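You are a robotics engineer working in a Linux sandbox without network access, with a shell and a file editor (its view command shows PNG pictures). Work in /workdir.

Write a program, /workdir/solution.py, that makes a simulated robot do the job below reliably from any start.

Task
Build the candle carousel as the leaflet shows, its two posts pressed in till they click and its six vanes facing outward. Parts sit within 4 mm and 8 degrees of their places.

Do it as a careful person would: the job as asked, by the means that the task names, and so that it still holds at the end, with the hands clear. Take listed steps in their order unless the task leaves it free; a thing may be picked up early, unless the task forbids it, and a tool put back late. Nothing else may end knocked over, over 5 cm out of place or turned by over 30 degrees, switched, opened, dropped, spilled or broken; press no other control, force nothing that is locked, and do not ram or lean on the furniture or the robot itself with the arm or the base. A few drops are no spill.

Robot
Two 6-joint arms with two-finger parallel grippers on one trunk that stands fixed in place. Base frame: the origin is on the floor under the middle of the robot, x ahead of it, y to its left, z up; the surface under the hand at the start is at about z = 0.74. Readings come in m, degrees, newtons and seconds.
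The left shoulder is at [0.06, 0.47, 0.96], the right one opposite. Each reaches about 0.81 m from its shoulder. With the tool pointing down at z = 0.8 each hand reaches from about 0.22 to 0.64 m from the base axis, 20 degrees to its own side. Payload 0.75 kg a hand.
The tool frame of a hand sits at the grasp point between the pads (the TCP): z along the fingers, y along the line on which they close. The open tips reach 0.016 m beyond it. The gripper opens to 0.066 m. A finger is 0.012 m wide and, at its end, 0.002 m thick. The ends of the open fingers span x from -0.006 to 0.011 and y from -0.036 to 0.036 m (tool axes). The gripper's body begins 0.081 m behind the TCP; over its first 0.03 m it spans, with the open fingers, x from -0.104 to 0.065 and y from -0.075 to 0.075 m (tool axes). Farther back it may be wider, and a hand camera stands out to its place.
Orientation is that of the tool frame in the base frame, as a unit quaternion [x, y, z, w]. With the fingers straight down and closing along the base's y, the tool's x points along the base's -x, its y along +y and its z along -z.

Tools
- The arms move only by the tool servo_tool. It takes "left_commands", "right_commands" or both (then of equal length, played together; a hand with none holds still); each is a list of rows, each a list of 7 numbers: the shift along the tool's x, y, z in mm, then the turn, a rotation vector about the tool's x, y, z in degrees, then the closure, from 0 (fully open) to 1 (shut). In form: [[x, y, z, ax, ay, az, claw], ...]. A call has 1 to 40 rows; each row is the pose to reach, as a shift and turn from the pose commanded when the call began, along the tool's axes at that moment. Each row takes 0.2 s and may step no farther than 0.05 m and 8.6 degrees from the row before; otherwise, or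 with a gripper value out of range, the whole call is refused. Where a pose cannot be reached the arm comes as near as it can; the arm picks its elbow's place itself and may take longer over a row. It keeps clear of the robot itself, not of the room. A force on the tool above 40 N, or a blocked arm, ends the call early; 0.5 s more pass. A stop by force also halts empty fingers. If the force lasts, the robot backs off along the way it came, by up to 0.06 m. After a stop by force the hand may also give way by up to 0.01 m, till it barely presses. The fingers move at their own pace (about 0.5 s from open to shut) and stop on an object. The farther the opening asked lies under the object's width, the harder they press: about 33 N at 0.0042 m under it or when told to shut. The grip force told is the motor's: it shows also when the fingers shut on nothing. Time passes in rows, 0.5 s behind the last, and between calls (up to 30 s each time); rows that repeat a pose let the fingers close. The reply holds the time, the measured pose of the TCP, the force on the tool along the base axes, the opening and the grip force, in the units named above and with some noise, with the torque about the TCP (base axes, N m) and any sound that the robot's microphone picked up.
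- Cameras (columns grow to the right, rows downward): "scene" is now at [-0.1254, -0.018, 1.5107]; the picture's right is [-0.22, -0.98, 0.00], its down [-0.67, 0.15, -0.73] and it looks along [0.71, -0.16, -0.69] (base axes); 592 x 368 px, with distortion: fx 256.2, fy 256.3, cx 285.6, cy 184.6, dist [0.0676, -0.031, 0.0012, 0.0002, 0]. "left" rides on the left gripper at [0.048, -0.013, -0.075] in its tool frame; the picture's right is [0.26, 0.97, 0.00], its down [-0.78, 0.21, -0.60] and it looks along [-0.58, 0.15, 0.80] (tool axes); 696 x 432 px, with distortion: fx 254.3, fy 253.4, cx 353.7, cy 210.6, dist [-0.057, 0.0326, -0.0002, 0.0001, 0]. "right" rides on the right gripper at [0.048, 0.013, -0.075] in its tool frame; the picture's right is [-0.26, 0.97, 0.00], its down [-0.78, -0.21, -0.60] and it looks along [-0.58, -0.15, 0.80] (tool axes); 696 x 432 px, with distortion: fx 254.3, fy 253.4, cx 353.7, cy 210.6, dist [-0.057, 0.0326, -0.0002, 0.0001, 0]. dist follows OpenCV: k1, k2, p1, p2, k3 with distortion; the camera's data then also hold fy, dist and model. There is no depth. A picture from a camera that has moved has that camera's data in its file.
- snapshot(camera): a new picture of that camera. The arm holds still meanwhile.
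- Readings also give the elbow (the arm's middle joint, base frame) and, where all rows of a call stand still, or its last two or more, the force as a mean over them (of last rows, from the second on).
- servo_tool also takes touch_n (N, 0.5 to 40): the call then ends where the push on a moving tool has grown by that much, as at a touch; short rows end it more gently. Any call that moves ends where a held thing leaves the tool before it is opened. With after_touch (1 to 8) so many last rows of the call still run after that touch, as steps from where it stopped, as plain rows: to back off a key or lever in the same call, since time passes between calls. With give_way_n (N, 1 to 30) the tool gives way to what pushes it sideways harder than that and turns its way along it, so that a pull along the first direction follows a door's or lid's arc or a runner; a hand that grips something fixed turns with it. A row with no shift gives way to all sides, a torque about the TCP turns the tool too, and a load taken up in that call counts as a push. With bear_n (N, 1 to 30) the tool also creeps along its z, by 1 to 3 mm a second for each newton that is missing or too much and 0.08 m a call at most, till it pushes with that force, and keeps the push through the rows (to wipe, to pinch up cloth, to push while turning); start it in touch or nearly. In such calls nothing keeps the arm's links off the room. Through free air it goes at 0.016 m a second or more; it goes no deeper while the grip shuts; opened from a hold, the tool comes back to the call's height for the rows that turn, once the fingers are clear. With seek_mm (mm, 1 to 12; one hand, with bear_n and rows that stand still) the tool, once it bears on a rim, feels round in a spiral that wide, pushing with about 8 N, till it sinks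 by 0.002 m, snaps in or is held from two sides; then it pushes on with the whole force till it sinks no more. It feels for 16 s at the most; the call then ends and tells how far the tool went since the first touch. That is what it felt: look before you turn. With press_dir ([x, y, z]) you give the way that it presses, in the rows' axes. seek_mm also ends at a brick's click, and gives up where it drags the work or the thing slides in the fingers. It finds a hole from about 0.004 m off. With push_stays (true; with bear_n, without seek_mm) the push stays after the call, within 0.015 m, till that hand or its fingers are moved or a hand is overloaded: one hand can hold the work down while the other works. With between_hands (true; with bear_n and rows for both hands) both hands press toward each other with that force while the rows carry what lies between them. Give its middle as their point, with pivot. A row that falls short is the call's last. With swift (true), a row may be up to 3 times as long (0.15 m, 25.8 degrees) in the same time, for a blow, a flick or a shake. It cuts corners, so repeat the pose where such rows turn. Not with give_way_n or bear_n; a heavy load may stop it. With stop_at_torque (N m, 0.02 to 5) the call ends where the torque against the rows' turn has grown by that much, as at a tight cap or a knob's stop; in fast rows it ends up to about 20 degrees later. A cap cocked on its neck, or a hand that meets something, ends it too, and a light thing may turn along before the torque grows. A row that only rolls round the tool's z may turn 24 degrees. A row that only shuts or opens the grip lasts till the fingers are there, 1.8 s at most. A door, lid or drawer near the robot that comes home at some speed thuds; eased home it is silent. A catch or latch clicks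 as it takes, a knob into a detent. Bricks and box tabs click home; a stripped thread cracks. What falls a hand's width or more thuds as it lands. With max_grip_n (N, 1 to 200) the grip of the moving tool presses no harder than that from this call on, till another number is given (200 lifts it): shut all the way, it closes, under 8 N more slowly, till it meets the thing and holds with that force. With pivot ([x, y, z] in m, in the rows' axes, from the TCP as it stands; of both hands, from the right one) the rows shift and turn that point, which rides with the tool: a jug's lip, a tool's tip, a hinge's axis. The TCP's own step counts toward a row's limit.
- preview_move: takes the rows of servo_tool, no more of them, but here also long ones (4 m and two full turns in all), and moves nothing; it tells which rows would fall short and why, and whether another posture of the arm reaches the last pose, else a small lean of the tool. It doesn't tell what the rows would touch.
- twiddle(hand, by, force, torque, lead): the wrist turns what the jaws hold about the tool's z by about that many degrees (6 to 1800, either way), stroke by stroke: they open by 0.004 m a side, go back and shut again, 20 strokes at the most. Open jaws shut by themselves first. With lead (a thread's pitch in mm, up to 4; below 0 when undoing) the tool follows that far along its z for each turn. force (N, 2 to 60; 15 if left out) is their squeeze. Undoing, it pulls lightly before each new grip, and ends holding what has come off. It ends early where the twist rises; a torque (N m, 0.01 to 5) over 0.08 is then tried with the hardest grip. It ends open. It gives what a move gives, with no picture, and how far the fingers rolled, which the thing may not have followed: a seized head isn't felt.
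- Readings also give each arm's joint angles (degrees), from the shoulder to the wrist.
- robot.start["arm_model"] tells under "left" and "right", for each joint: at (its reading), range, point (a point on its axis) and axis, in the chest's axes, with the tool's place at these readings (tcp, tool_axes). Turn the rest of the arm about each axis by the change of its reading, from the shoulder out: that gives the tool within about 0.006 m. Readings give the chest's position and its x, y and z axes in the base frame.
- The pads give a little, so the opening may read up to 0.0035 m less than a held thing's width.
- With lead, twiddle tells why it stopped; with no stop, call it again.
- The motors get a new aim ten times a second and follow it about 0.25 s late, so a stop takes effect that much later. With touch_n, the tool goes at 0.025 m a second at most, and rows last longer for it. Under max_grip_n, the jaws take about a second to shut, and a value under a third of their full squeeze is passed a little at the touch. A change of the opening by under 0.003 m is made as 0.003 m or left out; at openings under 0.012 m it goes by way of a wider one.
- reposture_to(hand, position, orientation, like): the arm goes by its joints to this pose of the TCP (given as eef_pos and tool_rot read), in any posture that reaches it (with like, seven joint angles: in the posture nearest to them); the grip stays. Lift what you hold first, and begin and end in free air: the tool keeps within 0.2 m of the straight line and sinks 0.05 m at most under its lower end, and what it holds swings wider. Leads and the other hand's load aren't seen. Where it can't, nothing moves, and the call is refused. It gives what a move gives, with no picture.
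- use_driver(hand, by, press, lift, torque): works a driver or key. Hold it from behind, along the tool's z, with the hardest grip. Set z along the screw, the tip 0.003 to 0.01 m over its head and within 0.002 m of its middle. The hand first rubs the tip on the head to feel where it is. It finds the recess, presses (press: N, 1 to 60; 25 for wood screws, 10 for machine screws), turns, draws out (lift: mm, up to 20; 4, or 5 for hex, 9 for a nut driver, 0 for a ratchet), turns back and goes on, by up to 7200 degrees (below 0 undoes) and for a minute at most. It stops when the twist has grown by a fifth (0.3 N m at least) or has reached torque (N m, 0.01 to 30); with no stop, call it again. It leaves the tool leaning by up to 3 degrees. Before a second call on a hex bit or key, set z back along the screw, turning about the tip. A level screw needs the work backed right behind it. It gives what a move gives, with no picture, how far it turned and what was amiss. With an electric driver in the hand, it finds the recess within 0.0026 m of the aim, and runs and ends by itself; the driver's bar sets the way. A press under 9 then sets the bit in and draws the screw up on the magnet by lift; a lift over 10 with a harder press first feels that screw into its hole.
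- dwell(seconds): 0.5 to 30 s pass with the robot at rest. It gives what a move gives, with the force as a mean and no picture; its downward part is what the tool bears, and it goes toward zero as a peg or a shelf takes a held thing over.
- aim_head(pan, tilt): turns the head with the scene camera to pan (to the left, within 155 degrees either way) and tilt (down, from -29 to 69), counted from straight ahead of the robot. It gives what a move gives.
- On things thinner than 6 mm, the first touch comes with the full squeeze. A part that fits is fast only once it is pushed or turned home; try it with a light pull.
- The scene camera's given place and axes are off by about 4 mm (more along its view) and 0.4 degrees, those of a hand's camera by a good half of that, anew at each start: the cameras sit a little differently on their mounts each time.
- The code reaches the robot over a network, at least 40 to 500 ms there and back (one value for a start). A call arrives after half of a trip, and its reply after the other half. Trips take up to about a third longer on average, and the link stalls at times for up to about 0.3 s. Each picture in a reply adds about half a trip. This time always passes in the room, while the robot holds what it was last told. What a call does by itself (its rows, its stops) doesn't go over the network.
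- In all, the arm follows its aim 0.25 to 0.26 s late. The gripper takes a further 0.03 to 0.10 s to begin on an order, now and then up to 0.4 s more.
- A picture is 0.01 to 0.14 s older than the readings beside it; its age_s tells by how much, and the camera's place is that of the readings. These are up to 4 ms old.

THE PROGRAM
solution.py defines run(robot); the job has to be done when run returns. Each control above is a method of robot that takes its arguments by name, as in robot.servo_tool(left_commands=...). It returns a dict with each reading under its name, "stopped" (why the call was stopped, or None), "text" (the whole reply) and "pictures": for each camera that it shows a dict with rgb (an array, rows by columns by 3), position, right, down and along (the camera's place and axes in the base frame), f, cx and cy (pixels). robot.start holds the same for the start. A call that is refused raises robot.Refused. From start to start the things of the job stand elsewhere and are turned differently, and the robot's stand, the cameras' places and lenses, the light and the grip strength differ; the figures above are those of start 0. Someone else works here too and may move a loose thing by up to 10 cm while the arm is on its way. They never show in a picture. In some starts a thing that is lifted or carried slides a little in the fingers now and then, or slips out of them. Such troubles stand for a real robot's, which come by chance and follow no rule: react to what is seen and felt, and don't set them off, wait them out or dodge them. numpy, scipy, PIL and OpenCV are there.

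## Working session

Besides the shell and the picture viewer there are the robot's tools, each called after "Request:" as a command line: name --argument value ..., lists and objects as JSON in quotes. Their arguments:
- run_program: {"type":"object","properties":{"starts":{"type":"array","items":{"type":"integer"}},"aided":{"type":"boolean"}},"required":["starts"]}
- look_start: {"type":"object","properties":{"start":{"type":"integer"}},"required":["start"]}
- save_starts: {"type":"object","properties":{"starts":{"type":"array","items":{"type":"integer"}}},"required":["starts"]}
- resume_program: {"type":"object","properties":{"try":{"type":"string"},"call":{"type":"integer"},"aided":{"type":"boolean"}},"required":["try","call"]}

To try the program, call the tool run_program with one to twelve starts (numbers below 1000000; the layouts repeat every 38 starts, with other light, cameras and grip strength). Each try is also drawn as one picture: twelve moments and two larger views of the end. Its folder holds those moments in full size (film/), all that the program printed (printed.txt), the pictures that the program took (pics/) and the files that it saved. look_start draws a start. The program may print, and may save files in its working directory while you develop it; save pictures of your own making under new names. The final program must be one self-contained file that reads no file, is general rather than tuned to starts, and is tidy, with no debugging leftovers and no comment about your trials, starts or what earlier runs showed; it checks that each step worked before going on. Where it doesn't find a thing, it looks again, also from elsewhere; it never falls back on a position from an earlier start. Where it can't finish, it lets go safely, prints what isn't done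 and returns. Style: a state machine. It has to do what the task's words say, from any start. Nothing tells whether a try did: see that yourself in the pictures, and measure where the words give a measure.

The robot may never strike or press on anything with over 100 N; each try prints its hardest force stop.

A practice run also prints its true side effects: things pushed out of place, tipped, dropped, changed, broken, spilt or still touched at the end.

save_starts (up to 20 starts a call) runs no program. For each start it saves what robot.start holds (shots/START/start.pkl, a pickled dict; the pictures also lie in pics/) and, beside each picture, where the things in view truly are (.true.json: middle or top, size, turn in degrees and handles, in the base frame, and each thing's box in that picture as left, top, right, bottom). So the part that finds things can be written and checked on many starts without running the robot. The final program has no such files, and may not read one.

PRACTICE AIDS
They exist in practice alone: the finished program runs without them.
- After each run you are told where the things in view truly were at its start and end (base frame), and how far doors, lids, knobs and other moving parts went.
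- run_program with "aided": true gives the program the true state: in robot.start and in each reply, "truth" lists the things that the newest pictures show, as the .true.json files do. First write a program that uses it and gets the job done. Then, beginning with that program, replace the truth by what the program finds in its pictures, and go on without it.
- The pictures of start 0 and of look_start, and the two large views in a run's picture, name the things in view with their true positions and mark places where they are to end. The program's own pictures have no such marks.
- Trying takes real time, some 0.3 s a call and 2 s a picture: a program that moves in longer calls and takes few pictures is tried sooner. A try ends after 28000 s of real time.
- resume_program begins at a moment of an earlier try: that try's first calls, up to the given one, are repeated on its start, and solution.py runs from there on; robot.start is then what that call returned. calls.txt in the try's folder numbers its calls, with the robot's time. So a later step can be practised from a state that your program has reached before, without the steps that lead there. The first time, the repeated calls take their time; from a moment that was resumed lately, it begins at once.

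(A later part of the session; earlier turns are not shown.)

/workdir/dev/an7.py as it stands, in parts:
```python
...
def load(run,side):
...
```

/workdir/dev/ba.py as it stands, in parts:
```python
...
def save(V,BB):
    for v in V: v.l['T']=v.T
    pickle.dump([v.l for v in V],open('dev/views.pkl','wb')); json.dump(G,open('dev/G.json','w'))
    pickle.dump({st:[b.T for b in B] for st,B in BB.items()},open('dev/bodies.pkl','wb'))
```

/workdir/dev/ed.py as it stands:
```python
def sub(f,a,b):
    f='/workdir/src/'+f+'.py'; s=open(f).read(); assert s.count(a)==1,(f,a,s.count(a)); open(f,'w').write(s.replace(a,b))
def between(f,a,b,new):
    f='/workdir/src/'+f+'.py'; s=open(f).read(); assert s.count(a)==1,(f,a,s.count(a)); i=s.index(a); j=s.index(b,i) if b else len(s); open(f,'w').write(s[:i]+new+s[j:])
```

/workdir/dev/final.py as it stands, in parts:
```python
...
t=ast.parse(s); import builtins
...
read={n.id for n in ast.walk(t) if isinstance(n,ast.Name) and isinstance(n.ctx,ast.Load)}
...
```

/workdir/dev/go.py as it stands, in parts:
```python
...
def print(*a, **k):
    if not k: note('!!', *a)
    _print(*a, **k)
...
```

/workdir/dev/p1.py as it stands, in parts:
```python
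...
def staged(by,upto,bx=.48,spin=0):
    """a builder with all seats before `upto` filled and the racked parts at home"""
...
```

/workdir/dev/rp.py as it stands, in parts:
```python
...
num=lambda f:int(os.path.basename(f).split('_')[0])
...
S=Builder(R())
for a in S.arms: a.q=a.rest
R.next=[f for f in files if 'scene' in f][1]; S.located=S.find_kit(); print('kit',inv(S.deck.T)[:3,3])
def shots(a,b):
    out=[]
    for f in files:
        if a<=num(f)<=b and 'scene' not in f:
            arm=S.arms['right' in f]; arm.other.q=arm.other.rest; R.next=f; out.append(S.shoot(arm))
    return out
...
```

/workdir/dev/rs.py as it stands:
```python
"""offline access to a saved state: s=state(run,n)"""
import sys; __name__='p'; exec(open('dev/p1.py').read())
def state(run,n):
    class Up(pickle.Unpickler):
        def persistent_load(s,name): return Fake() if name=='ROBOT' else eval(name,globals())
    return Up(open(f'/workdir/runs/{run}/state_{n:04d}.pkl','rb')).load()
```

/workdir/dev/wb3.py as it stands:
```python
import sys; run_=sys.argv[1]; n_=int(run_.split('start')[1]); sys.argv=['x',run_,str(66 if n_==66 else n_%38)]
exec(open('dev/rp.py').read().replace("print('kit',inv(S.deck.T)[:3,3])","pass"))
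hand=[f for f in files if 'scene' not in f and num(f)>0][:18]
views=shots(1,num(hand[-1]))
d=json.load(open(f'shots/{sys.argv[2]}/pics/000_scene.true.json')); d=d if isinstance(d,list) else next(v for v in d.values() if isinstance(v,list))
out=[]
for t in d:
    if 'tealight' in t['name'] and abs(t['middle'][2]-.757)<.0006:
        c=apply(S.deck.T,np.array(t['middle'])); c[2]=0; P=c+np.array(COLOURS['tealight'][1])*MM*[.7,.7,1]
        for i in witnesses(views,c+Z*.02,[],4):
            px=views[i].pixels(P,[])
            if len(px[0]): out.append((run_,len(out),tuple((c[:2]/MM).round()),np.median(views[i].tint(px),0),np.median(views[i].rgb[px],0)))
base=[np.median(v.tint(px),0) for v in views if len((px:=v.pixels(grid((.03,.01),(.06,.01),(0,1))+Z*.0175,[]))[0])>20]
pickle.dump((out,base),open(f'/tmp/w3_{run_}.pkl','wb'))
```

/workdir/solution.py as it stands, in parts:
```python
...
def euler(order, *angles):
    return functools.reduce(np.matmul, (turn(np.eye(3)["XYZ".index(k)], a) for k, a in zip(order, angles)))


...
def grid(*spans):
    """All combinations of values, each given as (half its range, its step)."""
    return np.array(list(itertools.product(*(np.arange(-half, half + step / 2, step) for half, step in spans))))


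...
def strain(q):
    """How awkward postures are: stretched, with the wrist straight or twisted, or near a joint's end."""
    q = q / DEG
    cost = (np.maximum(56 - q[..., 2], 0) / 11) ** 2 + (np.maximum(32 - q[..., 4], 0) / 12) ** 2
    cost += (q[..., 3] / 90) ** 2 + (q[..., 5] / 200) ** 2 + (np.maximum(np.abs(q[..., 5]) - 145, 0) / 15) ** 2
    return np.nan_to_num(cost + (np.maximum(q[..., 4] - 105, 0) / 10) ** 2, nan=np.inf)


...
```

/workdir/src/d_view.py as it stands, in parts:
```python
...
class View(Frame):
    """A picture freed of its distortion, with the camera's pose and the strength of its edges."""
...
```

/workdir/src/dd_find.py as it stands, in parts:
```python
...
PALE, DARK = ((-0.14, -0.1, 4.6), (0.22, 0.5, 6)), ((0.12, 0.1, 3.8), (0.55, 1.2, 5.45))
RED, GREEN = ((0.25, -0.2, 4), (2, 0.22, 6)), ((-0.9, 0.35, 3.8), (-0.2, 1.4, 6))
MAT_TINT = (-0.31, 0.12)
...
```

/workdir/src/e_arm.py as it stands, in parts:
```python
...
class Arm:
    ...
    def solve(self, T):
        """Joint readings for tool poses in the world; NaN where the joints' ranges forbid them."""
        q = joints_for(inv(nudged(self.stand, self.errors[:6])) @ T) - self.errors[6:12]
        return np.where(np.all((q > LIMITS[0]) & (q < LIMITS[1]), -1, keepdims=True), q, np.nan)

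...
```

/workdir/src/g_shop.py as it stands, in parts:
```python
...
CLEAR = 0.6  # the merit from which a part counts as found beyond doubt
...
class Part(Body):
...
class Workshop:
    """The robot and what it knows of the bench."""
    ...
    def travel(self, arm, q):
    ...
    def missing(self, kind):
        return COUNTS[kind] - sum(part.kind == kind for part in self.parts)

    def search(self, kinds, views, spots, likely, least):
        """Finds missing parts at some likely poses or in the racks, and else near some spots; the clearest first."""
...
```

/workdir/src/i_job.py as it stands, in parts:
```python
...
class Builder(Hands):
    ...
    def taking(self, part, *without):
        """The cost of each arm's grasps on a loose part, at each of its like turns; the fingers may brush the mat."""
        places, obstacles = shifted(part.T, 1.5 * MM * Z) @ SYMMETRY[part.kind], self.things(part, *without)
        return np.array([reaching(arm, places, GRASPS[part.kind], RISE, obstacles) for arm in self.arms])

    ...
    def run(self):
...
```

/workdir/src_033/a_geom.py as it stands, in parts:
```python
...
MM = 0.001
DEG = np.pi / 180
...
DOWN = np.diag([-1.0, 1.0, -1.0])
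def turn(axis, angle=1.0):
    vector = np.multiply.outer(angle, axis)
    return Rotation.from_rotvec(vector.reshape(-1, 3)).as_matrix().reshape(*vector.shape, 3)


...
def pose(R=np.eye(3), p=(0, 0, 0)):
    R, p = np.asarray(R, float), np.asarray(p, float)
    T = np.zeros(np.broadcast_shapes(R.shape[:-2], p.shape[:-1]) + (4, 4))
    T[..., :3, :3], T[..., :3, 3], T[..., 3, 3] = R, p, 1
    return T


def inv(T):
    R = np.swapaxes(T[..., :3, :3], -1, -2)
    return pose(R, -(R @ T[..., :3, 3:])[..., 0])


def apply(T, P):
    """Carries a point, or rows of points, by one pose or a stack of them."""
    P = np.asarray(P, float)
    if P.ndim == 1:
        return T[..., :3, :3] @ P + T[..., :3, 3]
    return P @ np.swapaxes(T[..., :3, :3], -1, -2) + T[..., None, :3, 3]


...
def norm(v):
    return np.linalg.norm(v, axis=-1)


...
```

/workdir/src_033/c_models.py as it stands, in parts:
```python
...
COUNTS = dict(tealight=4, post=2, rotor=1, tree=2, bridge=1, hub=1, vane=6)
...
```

```bash
cd /workdir; export OMP_NUM_THREADS=1; sed -i "s/t\['middle'\]/t['centre']/g" dev/wb3.py; cat > dev/wb4.py <<'EOF'
import glob,pickle,numpy as np,collections
np.set_printoptions(precision=2,suppress=True,linewidth=200)
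A=[pickle.load(open(f,'rb')) for f in glob.glob('/tmp/w3_*.pkl')]
o=[r for a in A for r in a[0]]; T=np.array([r[3] for r in o]); B=np.array([b for a in A for b in a[1]])
print(len(T)); print('tealight pct\n',np.percentile(T,[1,3,10,25,50,75,90,99],axis=0).T); print('base\n',np.percentile(B,[1,10,50,90,99],axis=0).T)
for lo in(.25,.2,.15,.1):
  for hi in (.22,.17,.13):
    g=collections.defaultdict(list)
    for r in o: g[r[0],r[2]].append(r[3][0]>lo and -.2<r[3][1]<hi)
    m=np.array([np.mean(v) for v in g.values()]); print(lo,hi,len(m),'share of views %.3f'%m.mean(),'tealights under half',(m<.5).sum(),'under 3/4',(m<.75).sum(),'| base matching %.2f'%np.mean((B[:,0]>lo)&(B[:,1]<hi)))
for r in o:
    if r[0].endswith('66') and r[2][1]>240: print(r[3:],)
EOF
ls runs | grep "^03[1-4]_" | timeout 570 xargs -P2 -n1 python dev/wb3.py 2>&1 | tail -3 | cut -c1-200; python dev/wb4.py 2>&1 | cut -c1-180 | head -32
```

```text
552
tealight pct
 [[0.17 0.25 0.32 0.43 0.57 0.73 0.83 0.93]
 [0.02 0.03 0.03 0.04 0.06 0.08 0.09 0.13]
 [4.68 4.76 4.87 4.99 5.13 5.23 5.31 5.4 ]]
base
 [[0.15 0.21 0.31 0.35 0.36]
 [0.13 0.17 0.29 0.33 0.35]
 [4.8  4.91 5.07 5.28 5.39]]
0.25 0.22 138 share of views 0.971 tealights under half 0 under 3/4 1 | base matching 0.06
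0.25 0.17 138 share of views 0.971 tealights under half 0 under 3/4 1 | base matching 0.00
0.25 0.13 138 share of views 0.966 tealights under half 0 under 3/4 2 | base matching 0.00
0.2 0.22 138 share of views 0.987 tealights under half 0 under 3/4 0 | base matching 0.21
0.2 0.17 138 share of views 0.987 tealights under half 0 under 3/4 0 | base matching 0.04
0.2 0.13 138 share of views 0.980 tealights under half 0 under 3/4 1 | base matching 0.00
0.15 0.22 138 share of views 0.991 tealights under half 0 under 3/4 0 | base matching 0.27
0.15 0.17 138 share of views 0.991 tealights under half 0 under 3/4 0 | base matching 0.08
0.15 0.13 138 share of views 0.984 tealights under half 0 under 3/4 1 | base matching 0.01
0.1 0.22 138 share of views 1.000 tealights under half 0 under 3/4 0 | base matching 0.29
0.1 0.17 138 share of views 0.998 tealights under half 0 under 3/4 0 | base matching 0.08
0.1 0.13 138 share of views 0.991 tealights under half 0 under 3/4 1 | base matching 0.01
(array([0.12, 0.04, 5.32]), array([255., 182., 157.]))
(array([0.33, 0.05, 5.17]), array([253.5, 144.5, 124.5]))
(array([0.37, 0.05, 5.14]), array([253.5, 138. , 118. ]))
(array([0.4 , 0.04, 5.12]), array([253. , 133.5, 115. ]))
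```

```bash
cd /workdir; export OMP_NUM_THREADS=1; python - <<'EOF'
exec(open('/workdir/dev/ed.py').read())
sub('dd_find','RED, GREEN = ((0.25, -0.2, 4), (2, 0.22, 6))','RED, GREEN = ((0.1, -0.2, 4), (2, 0.16, 6))')
EOF
cat > dev/reg.py <<'EOF'
import sys; run_=sys.argv[1]; n_=int(run_.split('start')[1]); sys.argv=['x',run_,str(66 if n_==66 else n_%38)]
exec(open('dev/rp.py').read().replace("print('kit',inv(S.deck.T)[:3,3])","pass"))
VERB=(); M={}
def note(*a):
    if 'admit' in a[0]: M[tuple(a[3].round(3))]=a[2]
hand=[f for f in files if 'scene' not in f and num(f)>0][:18]
views=shots(1,num(hand[-1])); S.search(kinds,views,spots,S.likely,CLEAR)
things=[t for t in json.load(open(f'shots/{sys.argv[2]}/pics/000_scene.true.json'))['things']]
truth=[(k,apply(S.deck.T,np.array(t['centre']))) for t in things for k in COUNTS if t['name'].split()[-1]==k or (k=='bridge' and k in t['name'])]
if sum(k=='post' for k,_ in truth)<2: truth.append(('post',np.array((.1,.27,.068))))
odd=[]
for p in S.parts:
    d=min([norm((apply(p.T,p.shape.middle)-c)[:2]) for k,c in truth if k==p.kind],default=1)
    if d>.012: odd.append((p.kind,round(d/MM),round(M[tuple((p.T[:3,3]/MM).round(3))],2)))
print(run_,'missing',{k:S.missing(k) for k in COUNTS if S.missing(k)},'odd',odd,'least merit %.2f'%min(M.values()),flush=True)
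EOF
(ls runs | grep "^03[2-4]_" | sort -r | xargs -P2 -n1 python dev/reg.py > /tmp/reg.txt 2>&1; echo done >> /tmp/reg.txt) &
sleep 570; cut -c1-170 /tmp/reg.txt
```

```text
034_start74 missing {'tealight': 1} odd [] least merit 0.63
034_start75 missing {'vane': 1} odd [] least merit 0.70
034_start70 missing {'vane': 1} odd [] least merit 0.62
034_start73 missing {} odd [] least merit 0.68
034_start66 missing {} odd [] least merit 0.62
034_start68 missing {} odd [] least merit 0.66
034_start63 missing {} odd [] least merit 0.63
034_start65 missing {} odd [] least merit 0.70
```

```bash
cd /workdir; sleep 575; cut -c1-170 /tmp/reg.txt | tail -n +9
```

```text
034_start169 missing {} odd [] least merit 0.61
034_start137 missing {} odd [] least merit 0.72
033_start60 missing {'vane': 1} odd [] least merit 0.62
033_start58 missing {} odd [] least merit 0.69
033_start56 missing {} odd [] least merit 0.61
033_start53 missing {} odd [] least merit 0.68
033_start51 missing {} odd [] least merit 0.71
033_start49 missing {} odd [] least merit 0.69
033_start44 missing {} odd [] least merit 0.68
033_start45 missing {} odd [] least merit 0.66
033_start42 missing {} odd [] least merit 0.75
033_start110 missing {} odd [] least merit 0.66
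032_start72 missing {'tealight': 1} odd [] least merit 0.65
032_start71 missing {} odd [] least merit 0.62
```

```bash
cd /workdir; sleep 400; cut -c1-170 /tmp/reg.txt | tail -n +9; python - <<'EOF'
import glob,os
# did the run itself need a second round of looking? (pictures 19-26 are then 4 left, 4 right)
for r in sorted(glob.glob('runs/03[34]_*')):
    fs=sorted(glob.glob(r+'/pics/*.png'),key=lambda f:int(os.path.basename(f).split('_')[0]))
    s=''.join(os.path.basename(f).split('_')[1][0] for f in fs if 'scene' not in f)[2:]
    print(r[5:],'second round' if s[18:26]=='llllrrrr' else '-',end='; ')
EOF
```

```text
034_start169 missing {} odd [] least merit 0.61
034_start137 missing {} odd [] least merit 0.72
033_start60 missing {'vane': 1} odd [] least merit 0.62
033_start58 missing {} odd [] least merit 0.69
033_start56 missing {} odd [] least merit 0.61
033_start53 missing {} odd [] least merit 0.68
033_start51 missing {} odd [] least merit 0.71
033_start49 missing {} odd [] least merit 0.69
033_start44 missing {} odd [] least merit 0.68
033_start45 missing {} odd [] least merit 0.66
033_start42 missing {} odd [] least merit 0.75
033_start110 missing {} odd [] least merit 0.66
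032_start72 missing {'tealight': 1} odd [] least merit 0.65
032_start71 missing {} odd [] least merit 0.62
032_start62 missing {} odd [] least merit 0.70
032_start61 missing {'vane': 1} odd [] least merit 0.73
032_start59 missing {} odd [] least merit 0.66
032_start54 missing {} odd [] least merit 0.62
032_start48 missing {} odd [] least merit 0.74
032_start39 missing {'tealight': 1} odd [] least merit 0.62
032_start145 missing {'tealight': 1} odd [] least merit 0.68
032_start131 missing {} odd [] least merit 0.67
done
033_start110 -; 033_start42 -; 033_start44 -; 033_start45 -; 033_start49 -; 033_start51 -; 033_start53 -; 033_start56 -; 033_start58 second round; 033_start60 second round; 034_start137 -; 034_start169 second round; 034_start63 -; 034_start65 -; 034_start66 second round; 034_start68 -; 034_start70 second round; 034_start73 -; 034_start74 second round; 034_start75 second round; 
```

```bash
cd /workdir; export OMP_NUM_THREADS=1; for n in 72 61 39 145; do echo "-- $n: $(grep -m4 '^==' runs/032_start$n/notes.txt | tail -1)"; awk '/^== fetch/{exit} /admit/' runs/032_start$n/notes.txt | grep -n "tealight\|vane" | tail -n 20 | awk '{printf "%s%s %s%s%s | ", $1,$3,$4,$5,$6}' | cut -c1-420; echo; done
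cat > dev/dry3.py <<'EOF'
"""a phantom post out of reach, in place of the real one: the machine has to forget it, look again and go on"""
import sys; sys.argv=['x']
exec(open('dev/dry.py').read().split("if sys.argv[0]")[0])
S=staged(-.058,5); S.located=True
for a in S.arms: a.aim=a.q
S.parts=[p for p in S.parts if not(p.kind=='post' and not p.seat)]
real=[Part(p.kind,p.T) for p in S.parts if not p.seat]+[Part('post',pose(p=np.array((100,270,4))*MM))]
S.parts.append(Part('post',pose(turn(X,90*DEG),np.array((-238,-470,-12))*MM)))
S.arms[0].q=S.arms[0].aim=S.arms[0].solve(pose(DOWN,(0,.072,.165)))
def search(s,*a):
    print('\nsearch with',[p.kind for p in s.parts],len(s.unknown)); s.parts+=real; return True
Workshop.search=search; Workshop.tour=lambda s,arm,*a:s.travel(arm,arm.rest+[0,0,0,0,0,.3])
_cp=checkpoint
def checkpoint(s):
    _cp(s); print('>',s.state,end=' ')
    if s.kind=='rotor': s.state=None
S.run()
EOF
timeout 400 python dev/dry3.py 2>&1 | cut -c1-330 | head -30
```

```text
-- 72: == choose n=64 t=165.6 cpu=165
6:tealight 0.893[-105.19181.34 | 7:tealight 0.852[-174.17335.14 | 8:tealight 0.832[-177.73-93.08 | 11:vane 0.874[-119.35-305.53 | 12:vane 0.870[-96.95 | 13:vane 0.840[20.09 | 14:vane 0.821[31.97 | 15:vane 0.813[-47.41 | 16:vane 0.707[9.44 | 17:tealight 0.905[-36.28199.27 | 

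-- 61: == choose n=63 t=153.8 cpu=218
6:vane 0.895[-140.22-214.96 | 7:tealight 0.862[-95.99195.28 | 8:tealight 0.853[-145.8891.98 | 9:tealight 0.828[-169.6826.12 | 10:tealight 0.820[-177.79193.41 | 13:vane 0.848[-8.54 | 14:vane 0.814[-165.96-342.4 | 15:vane 0.793[38.91 | 16:vane 0.755[-174.24-56.81 | 17:vane 0.860[-187.11-158.14 | 

-- 39: == choose n=43 t=105.6 cpu=157
6:tealight 0.847[-145.21327.5 | 7:tealight 0.788[17.49 | 8:tealight 0.788[-71.48174.07 | 9:tealight 0.609[-2.84 | 12:vane 0.838[-118.3-226.38 | 13:vane 0.752[39.18 | 14:vane 0.739[-79.87 | 15:vane 0.727[-81.71-10.02 | 16:vane 0.638[-182.1331.54 | 17:vane 0.610[-147.15-341.71 | 

-- 145: == choose n=63 t=156.8 cpu=168
6:vane 0.872[-140.26-279.61 | 7:tealight 0.843[-137.7374.92 | 8:tealight 0.834[-138.83155.94 | 9:tealight 0.807[-148.12250.4 | 12:vane 0.873[-65.38 | 13:vane 0.829[-175.02-187.64 | 14:vane 0.821[-133.08-18.56 | 15:vane 0.810[-82.57 | 16:vane 0.806[42.23 | 17:tealight 0.660[172.62359.75 | 

> fetch 
post l inf [ 0  0 41] [ 0. -1.  0.] > make_way > prise 
post r 5.6 [  1  -5 102] [ 0.2  0.5 -0.8] > deliver d2.3/inf > build_in > choose > click 
```

```bash
cd /workdir; export OMP_NUM_THREADS=1; sed -i 's/(-238,-470,-12)/(-200,-470,-30)/; s/print(.>.,s.state,end=. .)/print(">",s.state,"%.0fs"%time.process_time(),end=" ",flush=True)/' dev/dry3.py; sed -i '2a import faulthandler,time; faulthandler.dump_traceback_later(150,exit=True)' dev/dry3.py; timeout 400 python dev/dry3.py > /tmp/d3.txt 2>&1; echo rc $?; cut -c1-330 /tmp/d3.txt | head -30; grep -n -A32 "^def route" src/f_plan.py | cut -c1-150
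```

```text
rc 0
> fetch 1s 
post l inf [ 0  0 41] [ 0. -1.  0.] > make_way 4s > prise 5s > forget 6s forget: no hand reaches a post
> mend 6s > choose 6s > take_stock 6s take_stock: cannot convert float NaN to integer
Traceback (most recent call last):
  File "/workdir/src/i_job.py", line 519, in run
    self.state = getattr(self, self.state)()
                 ~~~~~~~~~~~~~~~~~~~~~~~~~^^
  File "/workdir/src/i_job.py", line 239, in take_stock
    self.tour(arm, spots[spots[:, 1] * SHOULDERS[arm.side][1] > -0.01] + Z * 0.015, distances, count, views)
    ~~~~~~~~~^^^^^^^^^^^^^^^^^^^^^^^^^^^^^^^^^^^^^^^^^^^^^^^^^^^^^^^^^^^^^^^^^^^^^^^^^^^^^^^^^^^^^^^^^^^^^^^
  File "/workdir/dev/dry3.py", line 13, in <lambda>
    Workshop.search=search; Workshop.tour=lambda s,arm,*a:s.travel(arm,arm.rest+[0,0,0,0,0,.3])
                                                          ~~~~~~~~^^^^^^^^^^^^^^^^^^^^^^^^^^^^^
  File "/workdir/src/g_shop.py", line 122, in travel
    path = route(arm, q, obstacles, 0.015, self.chance) or route(arm, q, self.obstacles(arm, 0), 0.006, self.chance)
           ~~~~~^^^^^^^^^^^^^^^^^^^^^^^^^^^^^^^^^^^^^^^
  File "/workdir/src/f_plan.py", line 189, in route
    if clear(*ends):
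       ~~~~~^^^^^^^
  File "/workdir/src/f_plan.py", line 177, in clear
    q = np.linspace(a, b, 2 + int(np.abs(b - a) @ levers / 0.014))[1:]
                              ~~~^^^^^^^^^^^^^^^^^^^^^^^^^^^^^^^^
ValueError: cannot convert float NaN to integer
 > mend 6s > choose 6s > take_stock 6s take_stock: cannot convert float NaN to integer
Traceback (most recent call last):
  File "/workdir/src/i_job.py", line 519, in run
    self.state = getattr(self, self.state)()
                 ~~~~~~~~~~~~~~~~~~~~~~~~~^^
  File "/workdir/src/i_job.py", line 239, in take_stock
    self.tour(arm, spots[spots[:, 1] * SHOULDERS[arm.side][1] > -0.01] + Z * 0.015, distances, count, views)
170:def route(arm, goal, obstacles, margin, chance):
171-    """Joint postures that lead the arm clear of the obstacles to a goal, or None."""
172-    levers = np.array([0.6, 0.6, 0.45, 0.2, 0.2, 0.12])
173-    ends = np.array([arm.q, goal])
174-    at_ends, places = arm_room(arm, ends, arm.opening, obstacles, margin, arm.held), arm.tool(ends)[:, :3, 3]
175-
176-    def clear(a, b):
177-        q = np.linspace(a, b, 2 + int(np.abs(b - a) @ levers / 0.014))[1:]
178-        from_ends = norm(arm.tool(q)[:, None, :3, 3] - places)
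179-        needed = np.minimum((np.minimum(at_ends, 0.8 * at_ends) - 1 * MM + margin * from_ends / 0.15).min(1), 0.9 * margin)
180-        return all(np.all(arm_room(arm, q[k::4], arm.opening, obstacles, margin, arm.held) > needed[k::4])
181-                   for k in range(min(4, len(q))))
182-
183-    def shortened(path):
184-        if len(path) < 3:
185-            return path[1:]
186-        k = next(k for k in range(len(path) - 1, 0, -1) if k == 1 or clear(path[0], path[k]))
187-        return [path[k]] + shortened(path[k:])
188-
189-    if clear(*ends):
190-        return [goal]
191-    trees = [[[q]] for q in ends]  # the ways that lead out from either end
192-    for attempt in range(300):
193-        own, other = trees[attempt % 2], trees[1 - attempt % 2]
194-        way = own[chance.integers(len(own))]
195-        if chance.random() < 0.5:
196-            T = backed(arm.tool(way[-1]), chance.uniform(0, 0.06))
197-            q = arm.solve(shifted(T, chance.normal(size=3) * 0.015 + Z * chance.uniform(0, 0.08)))
198-        else:
199-            lift = chance.uniform(0, 30) * np.array([0, -1, 0.4, 0, 0.3, 0])
200-            q = np.clip(way[-1] + (lift + chance.normal(size=6) * min(attempt / 4, 15)) * DEG, *LIMITS)
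201-        if np.isfinite(q).all() and clear(way[-1], q):
202-            own.append(way + [q])
```

```bash
cd /workdir; export OMP_NUM_THREADS=1; python - <<'EOF'
s=open('dev/dry3.py').read()
s=s.replace("S.arms[0].q=S.arms[0].aim=S.arms[0].solve(pose(DOWN,(0,.072,.165)))","Q=S.arms[0].solve(pose(euler('ZY',*(grid((180,30),(45,15))*DEG).T)@DOWN,np.array((0,.072,.18)))); S.arms[0].q=S.arms[0].aim=Q[np.argmin(strain(Q))]; assert np.isfinite(S.arms[0].q).all()")
open('dev/dry3.py','w').write(s)
EOF
timeout 400 python dev/dry3.py > /tmp/d3.txt 2>&1; echo rc $?; cut -c1-330 /tmp/d3.txt | head -14; python dev/final.py; diff dev/final_033.py solution.py | cut -c1-150 | grep "^[<>]" | head -70
```

```text
rc 0
> fetch 1s 
post l inf [ 0  0 41] [ 0. -1.  0.] > make_way 4s > prise 5s > forget 6s forget: no hand reaches a post
> mend 6s > choose 6s > take_stock 6s 
search with ['tealight', 'tealight', 'tealight', 'tealight', 'post'] 1
> choose 6s > fetch 6s 
post l 0.3 [ 1 -1 79] [ 0.2 -0.2 -0.9] > deliver 6s d0.1/inf > build_in 6s > choose 7s > click 7s 
2627 lines
undefined set()
unused []
attrs unread set()
longest [125, 125, 126, 126, 127, 127, 128, 129]
<         self.screens = []  # the robot's own parts as they stood
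>         self.gains = np.zeros(3)  # the logarithms of the colours' factors that undo the camera's cast
>         self.screens = []         # the robot's own parts as they stood
>     def pixels(self, P, others):
>         """The rows and columns of those points that show."""
>         uv = self.project(P)[0]
>         return tuple(np.rint(uv[self.at(self.free, uv, False) & self.shows(P, others)]).astype(int).T[::-1])
> 
>     def tint(self, pixels=...):
>         """Colours as log(r/g), log(g/b) and log(brightness), without the cast; what is overexposed stays white."""
>         levels = np.minimum(2 * np.log(self.soft[pixels]) + self.gains, np.log(265) + self.gains.min())
>         return levels @ np.array([[1, 0, 1 / 3], [-1, 1, 1 / 3], [0, -1, 1 / 3]])
> 
< RED, GREEN = ((0.25, -0.2, 4), (2, 0.22, 6)), ((-0.9, 0.35, 3.8), (-0.2, 1.4, 6))
> RED, GREEN = ((0.1, -0.2, 4), (2, 0.16, 6)), ((-0.9, 0.35, 3.8), (-0.2, 1.4, 6))
> MAT_TINT = (-0.31, 0.12)
< def tint_of(soft):
<     return 2 * np.log(soft) @ np.array([[1, 0, 1 / 3], [-1, 1, 1 / 3], [0, -1, 1 / 3]], np.float32)
< 
< 
<         tint = tint_of(view.soft)
>         tint = view.tint()
<         uv = view.project(cores)[0]
<         u, v = np.rint(uv[view.at(view.free, uv, False) & view.shows(cores, bodies)]).astype(int).T
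<         tint = tint_of(view.soft[v, u])
>         tint = view.tint(view.pixels(cores, bodies))
>         self.gains = []             # that gave the mat its true colour, in each picture that showed it
>         self.balance(view, known)
>     def balance(self, view, known):
>         """Takes a hand camera's colour cast out of its picture, by the colour that the mat has had in it so far."""
>         tint = view.tint(view.pixels(grid((0.18, 0.03), (0.33, 0.03), (0, 1)) + Z * MM, [Body(KIT_ITEMS, np.eye(4)), *known]))
>         if len(tint) > 30:
>             red, green = np.median(tint[:, :2], 0) - MAT_TINT
>             view.arm.gains.append(np.array([-red, 0, green]) - (green - red) / 3)
>         if view.arm.gains:
>             view.gains = np.median(view.arm.gains, 0)
> 
<             raise Trouble(f"no hand reaches a {self.kind}")
>             return "forget"
> 
>     def forget(self):
>         """Gives up what is known of the loose parts, which may have been seen wrongly, so as to look for them afresh."""
>         for arm in self.arms:
>             self.park(arm)
>         self.parts, self.unknown = [part for part in self.parts if part.seat], [Body(HAZE, np.eye(4))]
>         raise Trouble(f"no hand reaches a {self.kind}")
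```

Request:
save_starts --starts '[200,201,202,203,204,205,206,207,208,209,210,211,212,213,214,215,216,217,218,219]'

```text
shots/200: start.pkl, pics/000_scene.true.json, pics/000_right.true.json, pics/000_left.true.json
shots/201: start.pkl, pics/000_scene.true.json, pics/000_right.true.json, pics/000_left.true.json
shots/202: start.pkl, pics/000_scene.true.json, pics/000_right.true.json, pics/000_left.true.json
shots/203: start.pkl, pics/000_scene.true.json, pics/000_right.true.json, pics/000_left.true.json
shots/204: start.pkl, pics/000_scene.true.json, pics/000_right.true.json, pics/000_left.true.json
shots/205: start.pkl, pics/000_scene.true.json, pics/000_right.true.json, pics/000_left.true.json
shots/206: start.pkl, pics/000_scene.true.json, pics/000_right.true.json, pics/000_left.true.json
shots/207: start.pkl, pics/000_scene.true.json, pics/000_right.true.json, pics/000_left.true.json
shots/208: start.pkl, pics/000_scene.true.json, pics/000_right.true.json, pics/000_left.true.json
shots/209: start.pkl, pics/000_scene.true.json, pics/000_right.true.json, pics/000_left.true.json
shots/210: start.pkl, pics/000_scene.true.json, pics/000_right.true.json, pics/000_left.true.json
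shots/211: start.pkl, pics/000_scene.true.json, pics/000_right.true.json, pics/000_left.true.json
shots/212: start.pkl, pics/000_scene.true.json, pics/000_right.true.json, pics/000_left.true.json
shots/213: start.pkl, pics/000_scene.true.json, pics/000_right.true.json, pics/000_left.true.json
shots/214: start.pkl, pics/000_scene.true.json, pics/000_right.true.json, pics/000_left.true.json
shots/215: start.pkl, pics/000_scene.true.json, pics/000_right.true.json, pics/000_left.true.json
shots/216: start.pkl, pics/000_scene.true.json, pics/000_right.true.json, pics/000_left.true.json
shots/217: start.pkl, pics/000_scene.true.json, pics/000_right.true.json, pics/000_left.true.json
shots/218: start.pkl, pics/000_scene.true.json, pics/000_right.true.json, pics/000_left.true.json
shots/219: start.pkl, pics/000_scene.true.json, pics/000_right.true.json, pics/000_left.true.json
```

Request:
save_starts --starts '[220,221,222,223,224,225,226,227,228,229,230,231,232,233,234,235,236,237,238,239]'

```text
shots/220: start.pkl, pics/000_scene.true.json, pics/000_right.true.json, pics/000_left.true.json
shots/221: start.pkl, pics/000_scene.true.json, pics/000_right.true.json, pics/000_left.true.json
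shots/222: start.pkl, pics/000_scene.true.json, pics/000_right.true.json, pics/000_left.true.json
shots/223: start.pkl, pics/000_scene.true.json, pics/000_right.true.json, pics/000_left.true.json
shots/224: start.pkl, pics/000_scene.true.json, pics/000_right.true.json, pics/000_left.true.json
shots/225: start.pkl, pics/000_scene.true.json, pics/000_right.true.json, pics/000_left.true.json
shots/226: start.pkl, pics/000_scene.true.json, pics/000_right.true.json, pics/000_left.true.json
shots/227: start.pkl, pics/000_scene.true.json, pics/000_right.true.json, pics/000_left.true.json
shots/228: start.pkl, pics/000_scene.true.json, pics/000_right.true.json, pics/000_left.true.json
shots/229: start.pkl, pics/000_scene.true.json, pics/000_right.true.json, pics/000_left.true.json
shots/230: start.pkl, pics/000_scene.true.json, pics/000_right.true.json, pics/000_left.true.json
shots/231: start.pkl, pics/000_scene.true.json, pics/000_right.true.json, pics/000_left.true.json
shots/232: start.pkl, pics/000_scene.true.json, pics/000_right.true.json, pics/000_left.true.json
shots/233: start.pkl, pics/000_scene.true.json, pics/000_right.true.json, pics/000_left.true.json
shots/234: start.pkl, pics/000_scene.true.json, pics/000_right.true.json, pics/000_left.true.json
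shots/235: start.pkl, pics/000_scene.true.json, pics/000_right.true.json, pics/000_left.true.json
shots/236: start.pkl, pics/000_scene.true.json, pics/000_right.true.json, pics/000_left.true.json
shots/237: start.pkl, pics/000_scene.true.json, pics/000_right.true.json, pics/000_left.true.json
shots/238: start.pkl, pics/000_scene.true.json, pics/000_right.true.json, pics/000_left.true.json
shots/239: start.pkl, pics/000_scene.true.json, pics/000_right.true.json, pics/000_left.true.json
```

Request:
save_starts --starts '[240,241,242,243,244,245,246,247,248,249,250,251,252,253,254,255,256,257,258,259]'

```text
shots/240: start.pkl, pics/000_scene.true.json, pics/000_right.true.json, pics/000_left.true.json
shots/241: start.pkl, pics/000_scene.true.json, pics/000_right.true.json, pics/000_left.true.json
shots/242: start.pkl, pics/000_scene.true.json, pics/000_right.true.json, pics/000_left.true.json
shots/243: start.pkl, pics/000_scene.true.json, pics/000_right.true.json, pics/000_left.true.json
shots/244: start.pkl, pics/000_scene.true.json, pics/000_right.true.json, pics/000_left.true.json
shots/245: start.pkl, pics/000_scene.true.json, pics/000_right.true.json, pics/000_left.true.json
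shots/246: start.pkl, pics/000_scene.true.json, pics/000_right.true.json, pics/000_left.true.json
shots/247: start.pkl, pics/000_scene.true.json, pics/000_right.true.json, pics/000_left.true.json
shots/248: start.pkl, pics/000_scene.true.json, pics/000_right.true.json, pics/000_left.true.json
shots/249: start.pkl, pics/000_scene.true.json, pics/000_right.true.json, pics/000_left.true.json
shots/250: start.pkl, pics/000_scene.true.json, pics/000_right.true.json, pics/000_left.true.json
shots/251: start.pkl, pics/000_scene.true.json, pics/000_right.true.json, pics/000_left.true.json
shots/252: start.pkl, pics/000_scene.true.json, pics/000_right.true.json, pics/000_left.true.json
shots/253: start.pkl, pics/000_scene.true.json, pics/000_right.true.json, pics/000_left.true.json
shots/254: start.pkl, pics/000_scene.true.json, pics/000_right.true.json, pics/000_left.true.json
shots/255: start.pkl, pics/000_scene.true.json, pics/000_right.true.json, pics/000_left.true.json
shots/256: start.pkl, pics/000_scene.true.json, pics/000_right.true.json, pics/000_left.true.json
shots/257: start.pkl, pics/000_scene.true.json, pics/000_right.true.json, pics/000_left.true.json
shots/258: start.pkl, pics/000_scene.true.json, pics/000_right.true.json, pics/000_left.true.json
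shots/259: start.pkl, pics/000_scene.true.json, pics/000_right.true.json, pics/000_left.true.json
```

```bash
cd /workdir; export OMP_NUM_THREADS=1
grep -h "peak MB" runs/032_*/notes.txt | tr '\n' ' '; cat > dev/cam.py <<'EOF'
import glob,os,cv2,numpy as np
np.set_printoptions(precision=2,suppress=True,linewidth=200)
src={int(d.split('/')[1]):d for d in glob.glob('shots/*/pics')}; ran=set()
for d in glob.glob('runs/03[1-4]_*/pics'): n=int(d.split('start')[1].split('/')[0]); src[n]=d; ran.add(n)
rows,names=[],[]
for n,d in sorted(src.items()):
    for c in('left','right','scene'):
        im=cv2.imread(f'{d}/000_{c}.png')[...,::-1].astype(np.float32); s=np.log(cv2.GaussianBlur(im,(0,0),1.5)+10)
        rg,gb=s[...,0]-s[...,1],s[...,1]-s[...,2]; low=np.percentile(rg,2); m=(rg<low+.12)&(im.max(2)<250)
        g=im[...,1]; hf=np.abs(g-cv2.medianBlur(g,3)); res=(g-cv2.GaussianBlur(g,(0,0),1.2))[cv2.erode(m.astype(np.uint8),np.ones((5,5)))>0]
        g1,g2=(np.percentile(np.hypot(*np.gradient(cv2.GaussianBlur(g,(0,0),k))),99.5) for k in(.6,2.5))
        rows.append([np.median(rg[m]),np.median(gb[m]),np.median(s[m].mean(1)),np.mean(im.min(2)>250),np.median(np.abs(res)) if len(res) else np.nan,g1/g2]); names.append(f'{n}{c[0]}'+'*'*(n in ran))
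R=np.array(rows); names=np.array(names); scene=np.array(['s' in n for n in names])
for label,on in(('hands',~scene),('scene',scene)):
    print(label,on.sum(),'(* = has been run)')
    for k,w in enumerate('r/g g/b bright blown grain sharp'.split()):
        v=R[on,k]; nm=names[on][np.isfinite(v)]; v=v[np.isfinite(v)]; o=np.argsort(v)
        print(' ',w,'median %.2f'%np.median(v),'| low',*[f'{nm[i]} {v[i]:.2f}' for i in o[:4]],'| high',*[f'{nm[i]} {v[i]:.2f}' for i in o[::-1][:5]])
EOF
echo; python dev/cam.py 2>&1 | cut -c1-190
```

```text
peak MB 317 peak MB 344 peak MB 318 peak MB 317 peak MB 317 peak MB 317 peak MB 387 peak MB 317 peak MB 317 peak MB 347 
hands 276 (* = has been run)
  r/g median -0.33 | low 23r -0.52 48r* -0.51 231r -0.51 213r -0.50 | high 25l 0.02 66l* -0.12 212l -0.25 18l -0.25 248r -0.26
  g/b median 0.12 | low 23r -0.08 48r* -0.05 3r -0.04 10r -0.04 | high 25l 0.31 254l 0.29 9l 0.28 18l 0.26 34l 0.26
  bright median 4.99 | low 254l 3.87 3l 3.98 10l 4.03 20l 4.04 | high 15l 5.30 235l 5.28 70l* 5.26 42l* 5.26 60l* 5.26
  blown median 0.00 | low 259l 0.00 1l 0.00 3l 0.00 6l 0.00 | high 256r 0.16 1r 0.13 252r 0.09 232r 0.09 49r* 0.09
  grain median 0.97 | low 254l 0.51 259l 0.54 30l 0.56 227l 0.56 | high 48r* 3.11 231r 3.02 110r* 2.81 3r 2.45 10r 2.39
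  sharp median 2.48 | low 30l 1.85 34r 1.90 231l 1.90 16l 1.91 | high 250r 3.33 226r 3.25 47r* 3.14 29l 3.09 229l 3.08
scene 138 (* = has been run)
  r/g median -0.32 | low 21s -0.46 215s -0.39 26s -0.39 15s -0.38 | high 203s -0.25 30s -0.27 253s -0.27 256s -0.27 31s -0.27
  g/b median 0.12 | low 10s 0.06 21s 0.07 74s* 0.07 223s 0.07 | high 203s 0.18 254s 0.17 131s* 0.17 248s 0.16 30s 0.16
  bright median 5.12 | low 22s 4.92 169s* 4.98 204s 5.00 68s* 5.00 | high 229s 5.34 65s* 5.29 256s 5.28 236s 5.27 16s 5.27
  blown median 0.00 | low 4s 0.00 11s 0.00 10s 0.00 9s 0.00 | high 229s 0.29 16s 0.09 24s 0.08 252s 0.07 5s 0.07
  grain median 1.41 | low 53s* 0.84 259s 0.91 71s* 0.93 237s 0.99 | high 19s 2.20 1s 2.08 201s 2.06 258s 2.00 20s 2.00
  sharp median 2.65 | low 78s* 2.25 36s 2.29 207s 2.32 37s 2.34 | high 229s 2.99 21s 2.93 238s 2.91 39s* 2.90 228s 2.88
```

```bash
cd /workdir; python - <<'EOF'
from PIL import Image, ImageDraw
sel=[(66,'left'),(25,'left'),(254,'left'),(212,'left'),(231,'right'),(256,'right'),(229,'scene'),(203,'scene')]
m=Image.new('RGB',(4*348,2*216))
for i,(n,c) in enumerate(sel):
    im=Image.open(f'shots/{n}/pics/000_{c}.png').convert('RGB').resize((348,216)); ImageDraw.Draw(im).text((2,2),f'{n} {c}',fill='magenta'); m.paste(im,(i%4*348,i//4*216))
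m.save('pics/cams.png')
EOF
```

```text
(no output)
```

View /workdir/pics/cams.png

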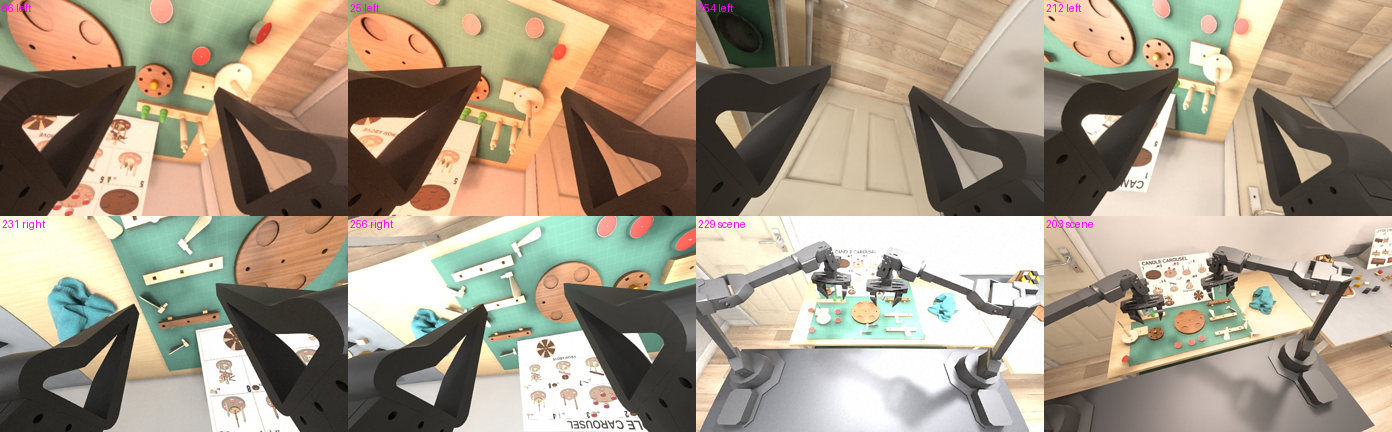

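```bash
cd /workdir; python dev/final.py | head -4; cp solution.py dev/final_035.py; rm -rf src_035; cp -r src src_035; pgrep -fa "dev/" | head -3
```

```text
2627 lines
undefined set()
unused []
attrs unread set()
434 bash /dev/fd/3
6319 bash /dev/fd/3
17303 bash /dev/fd/3
```

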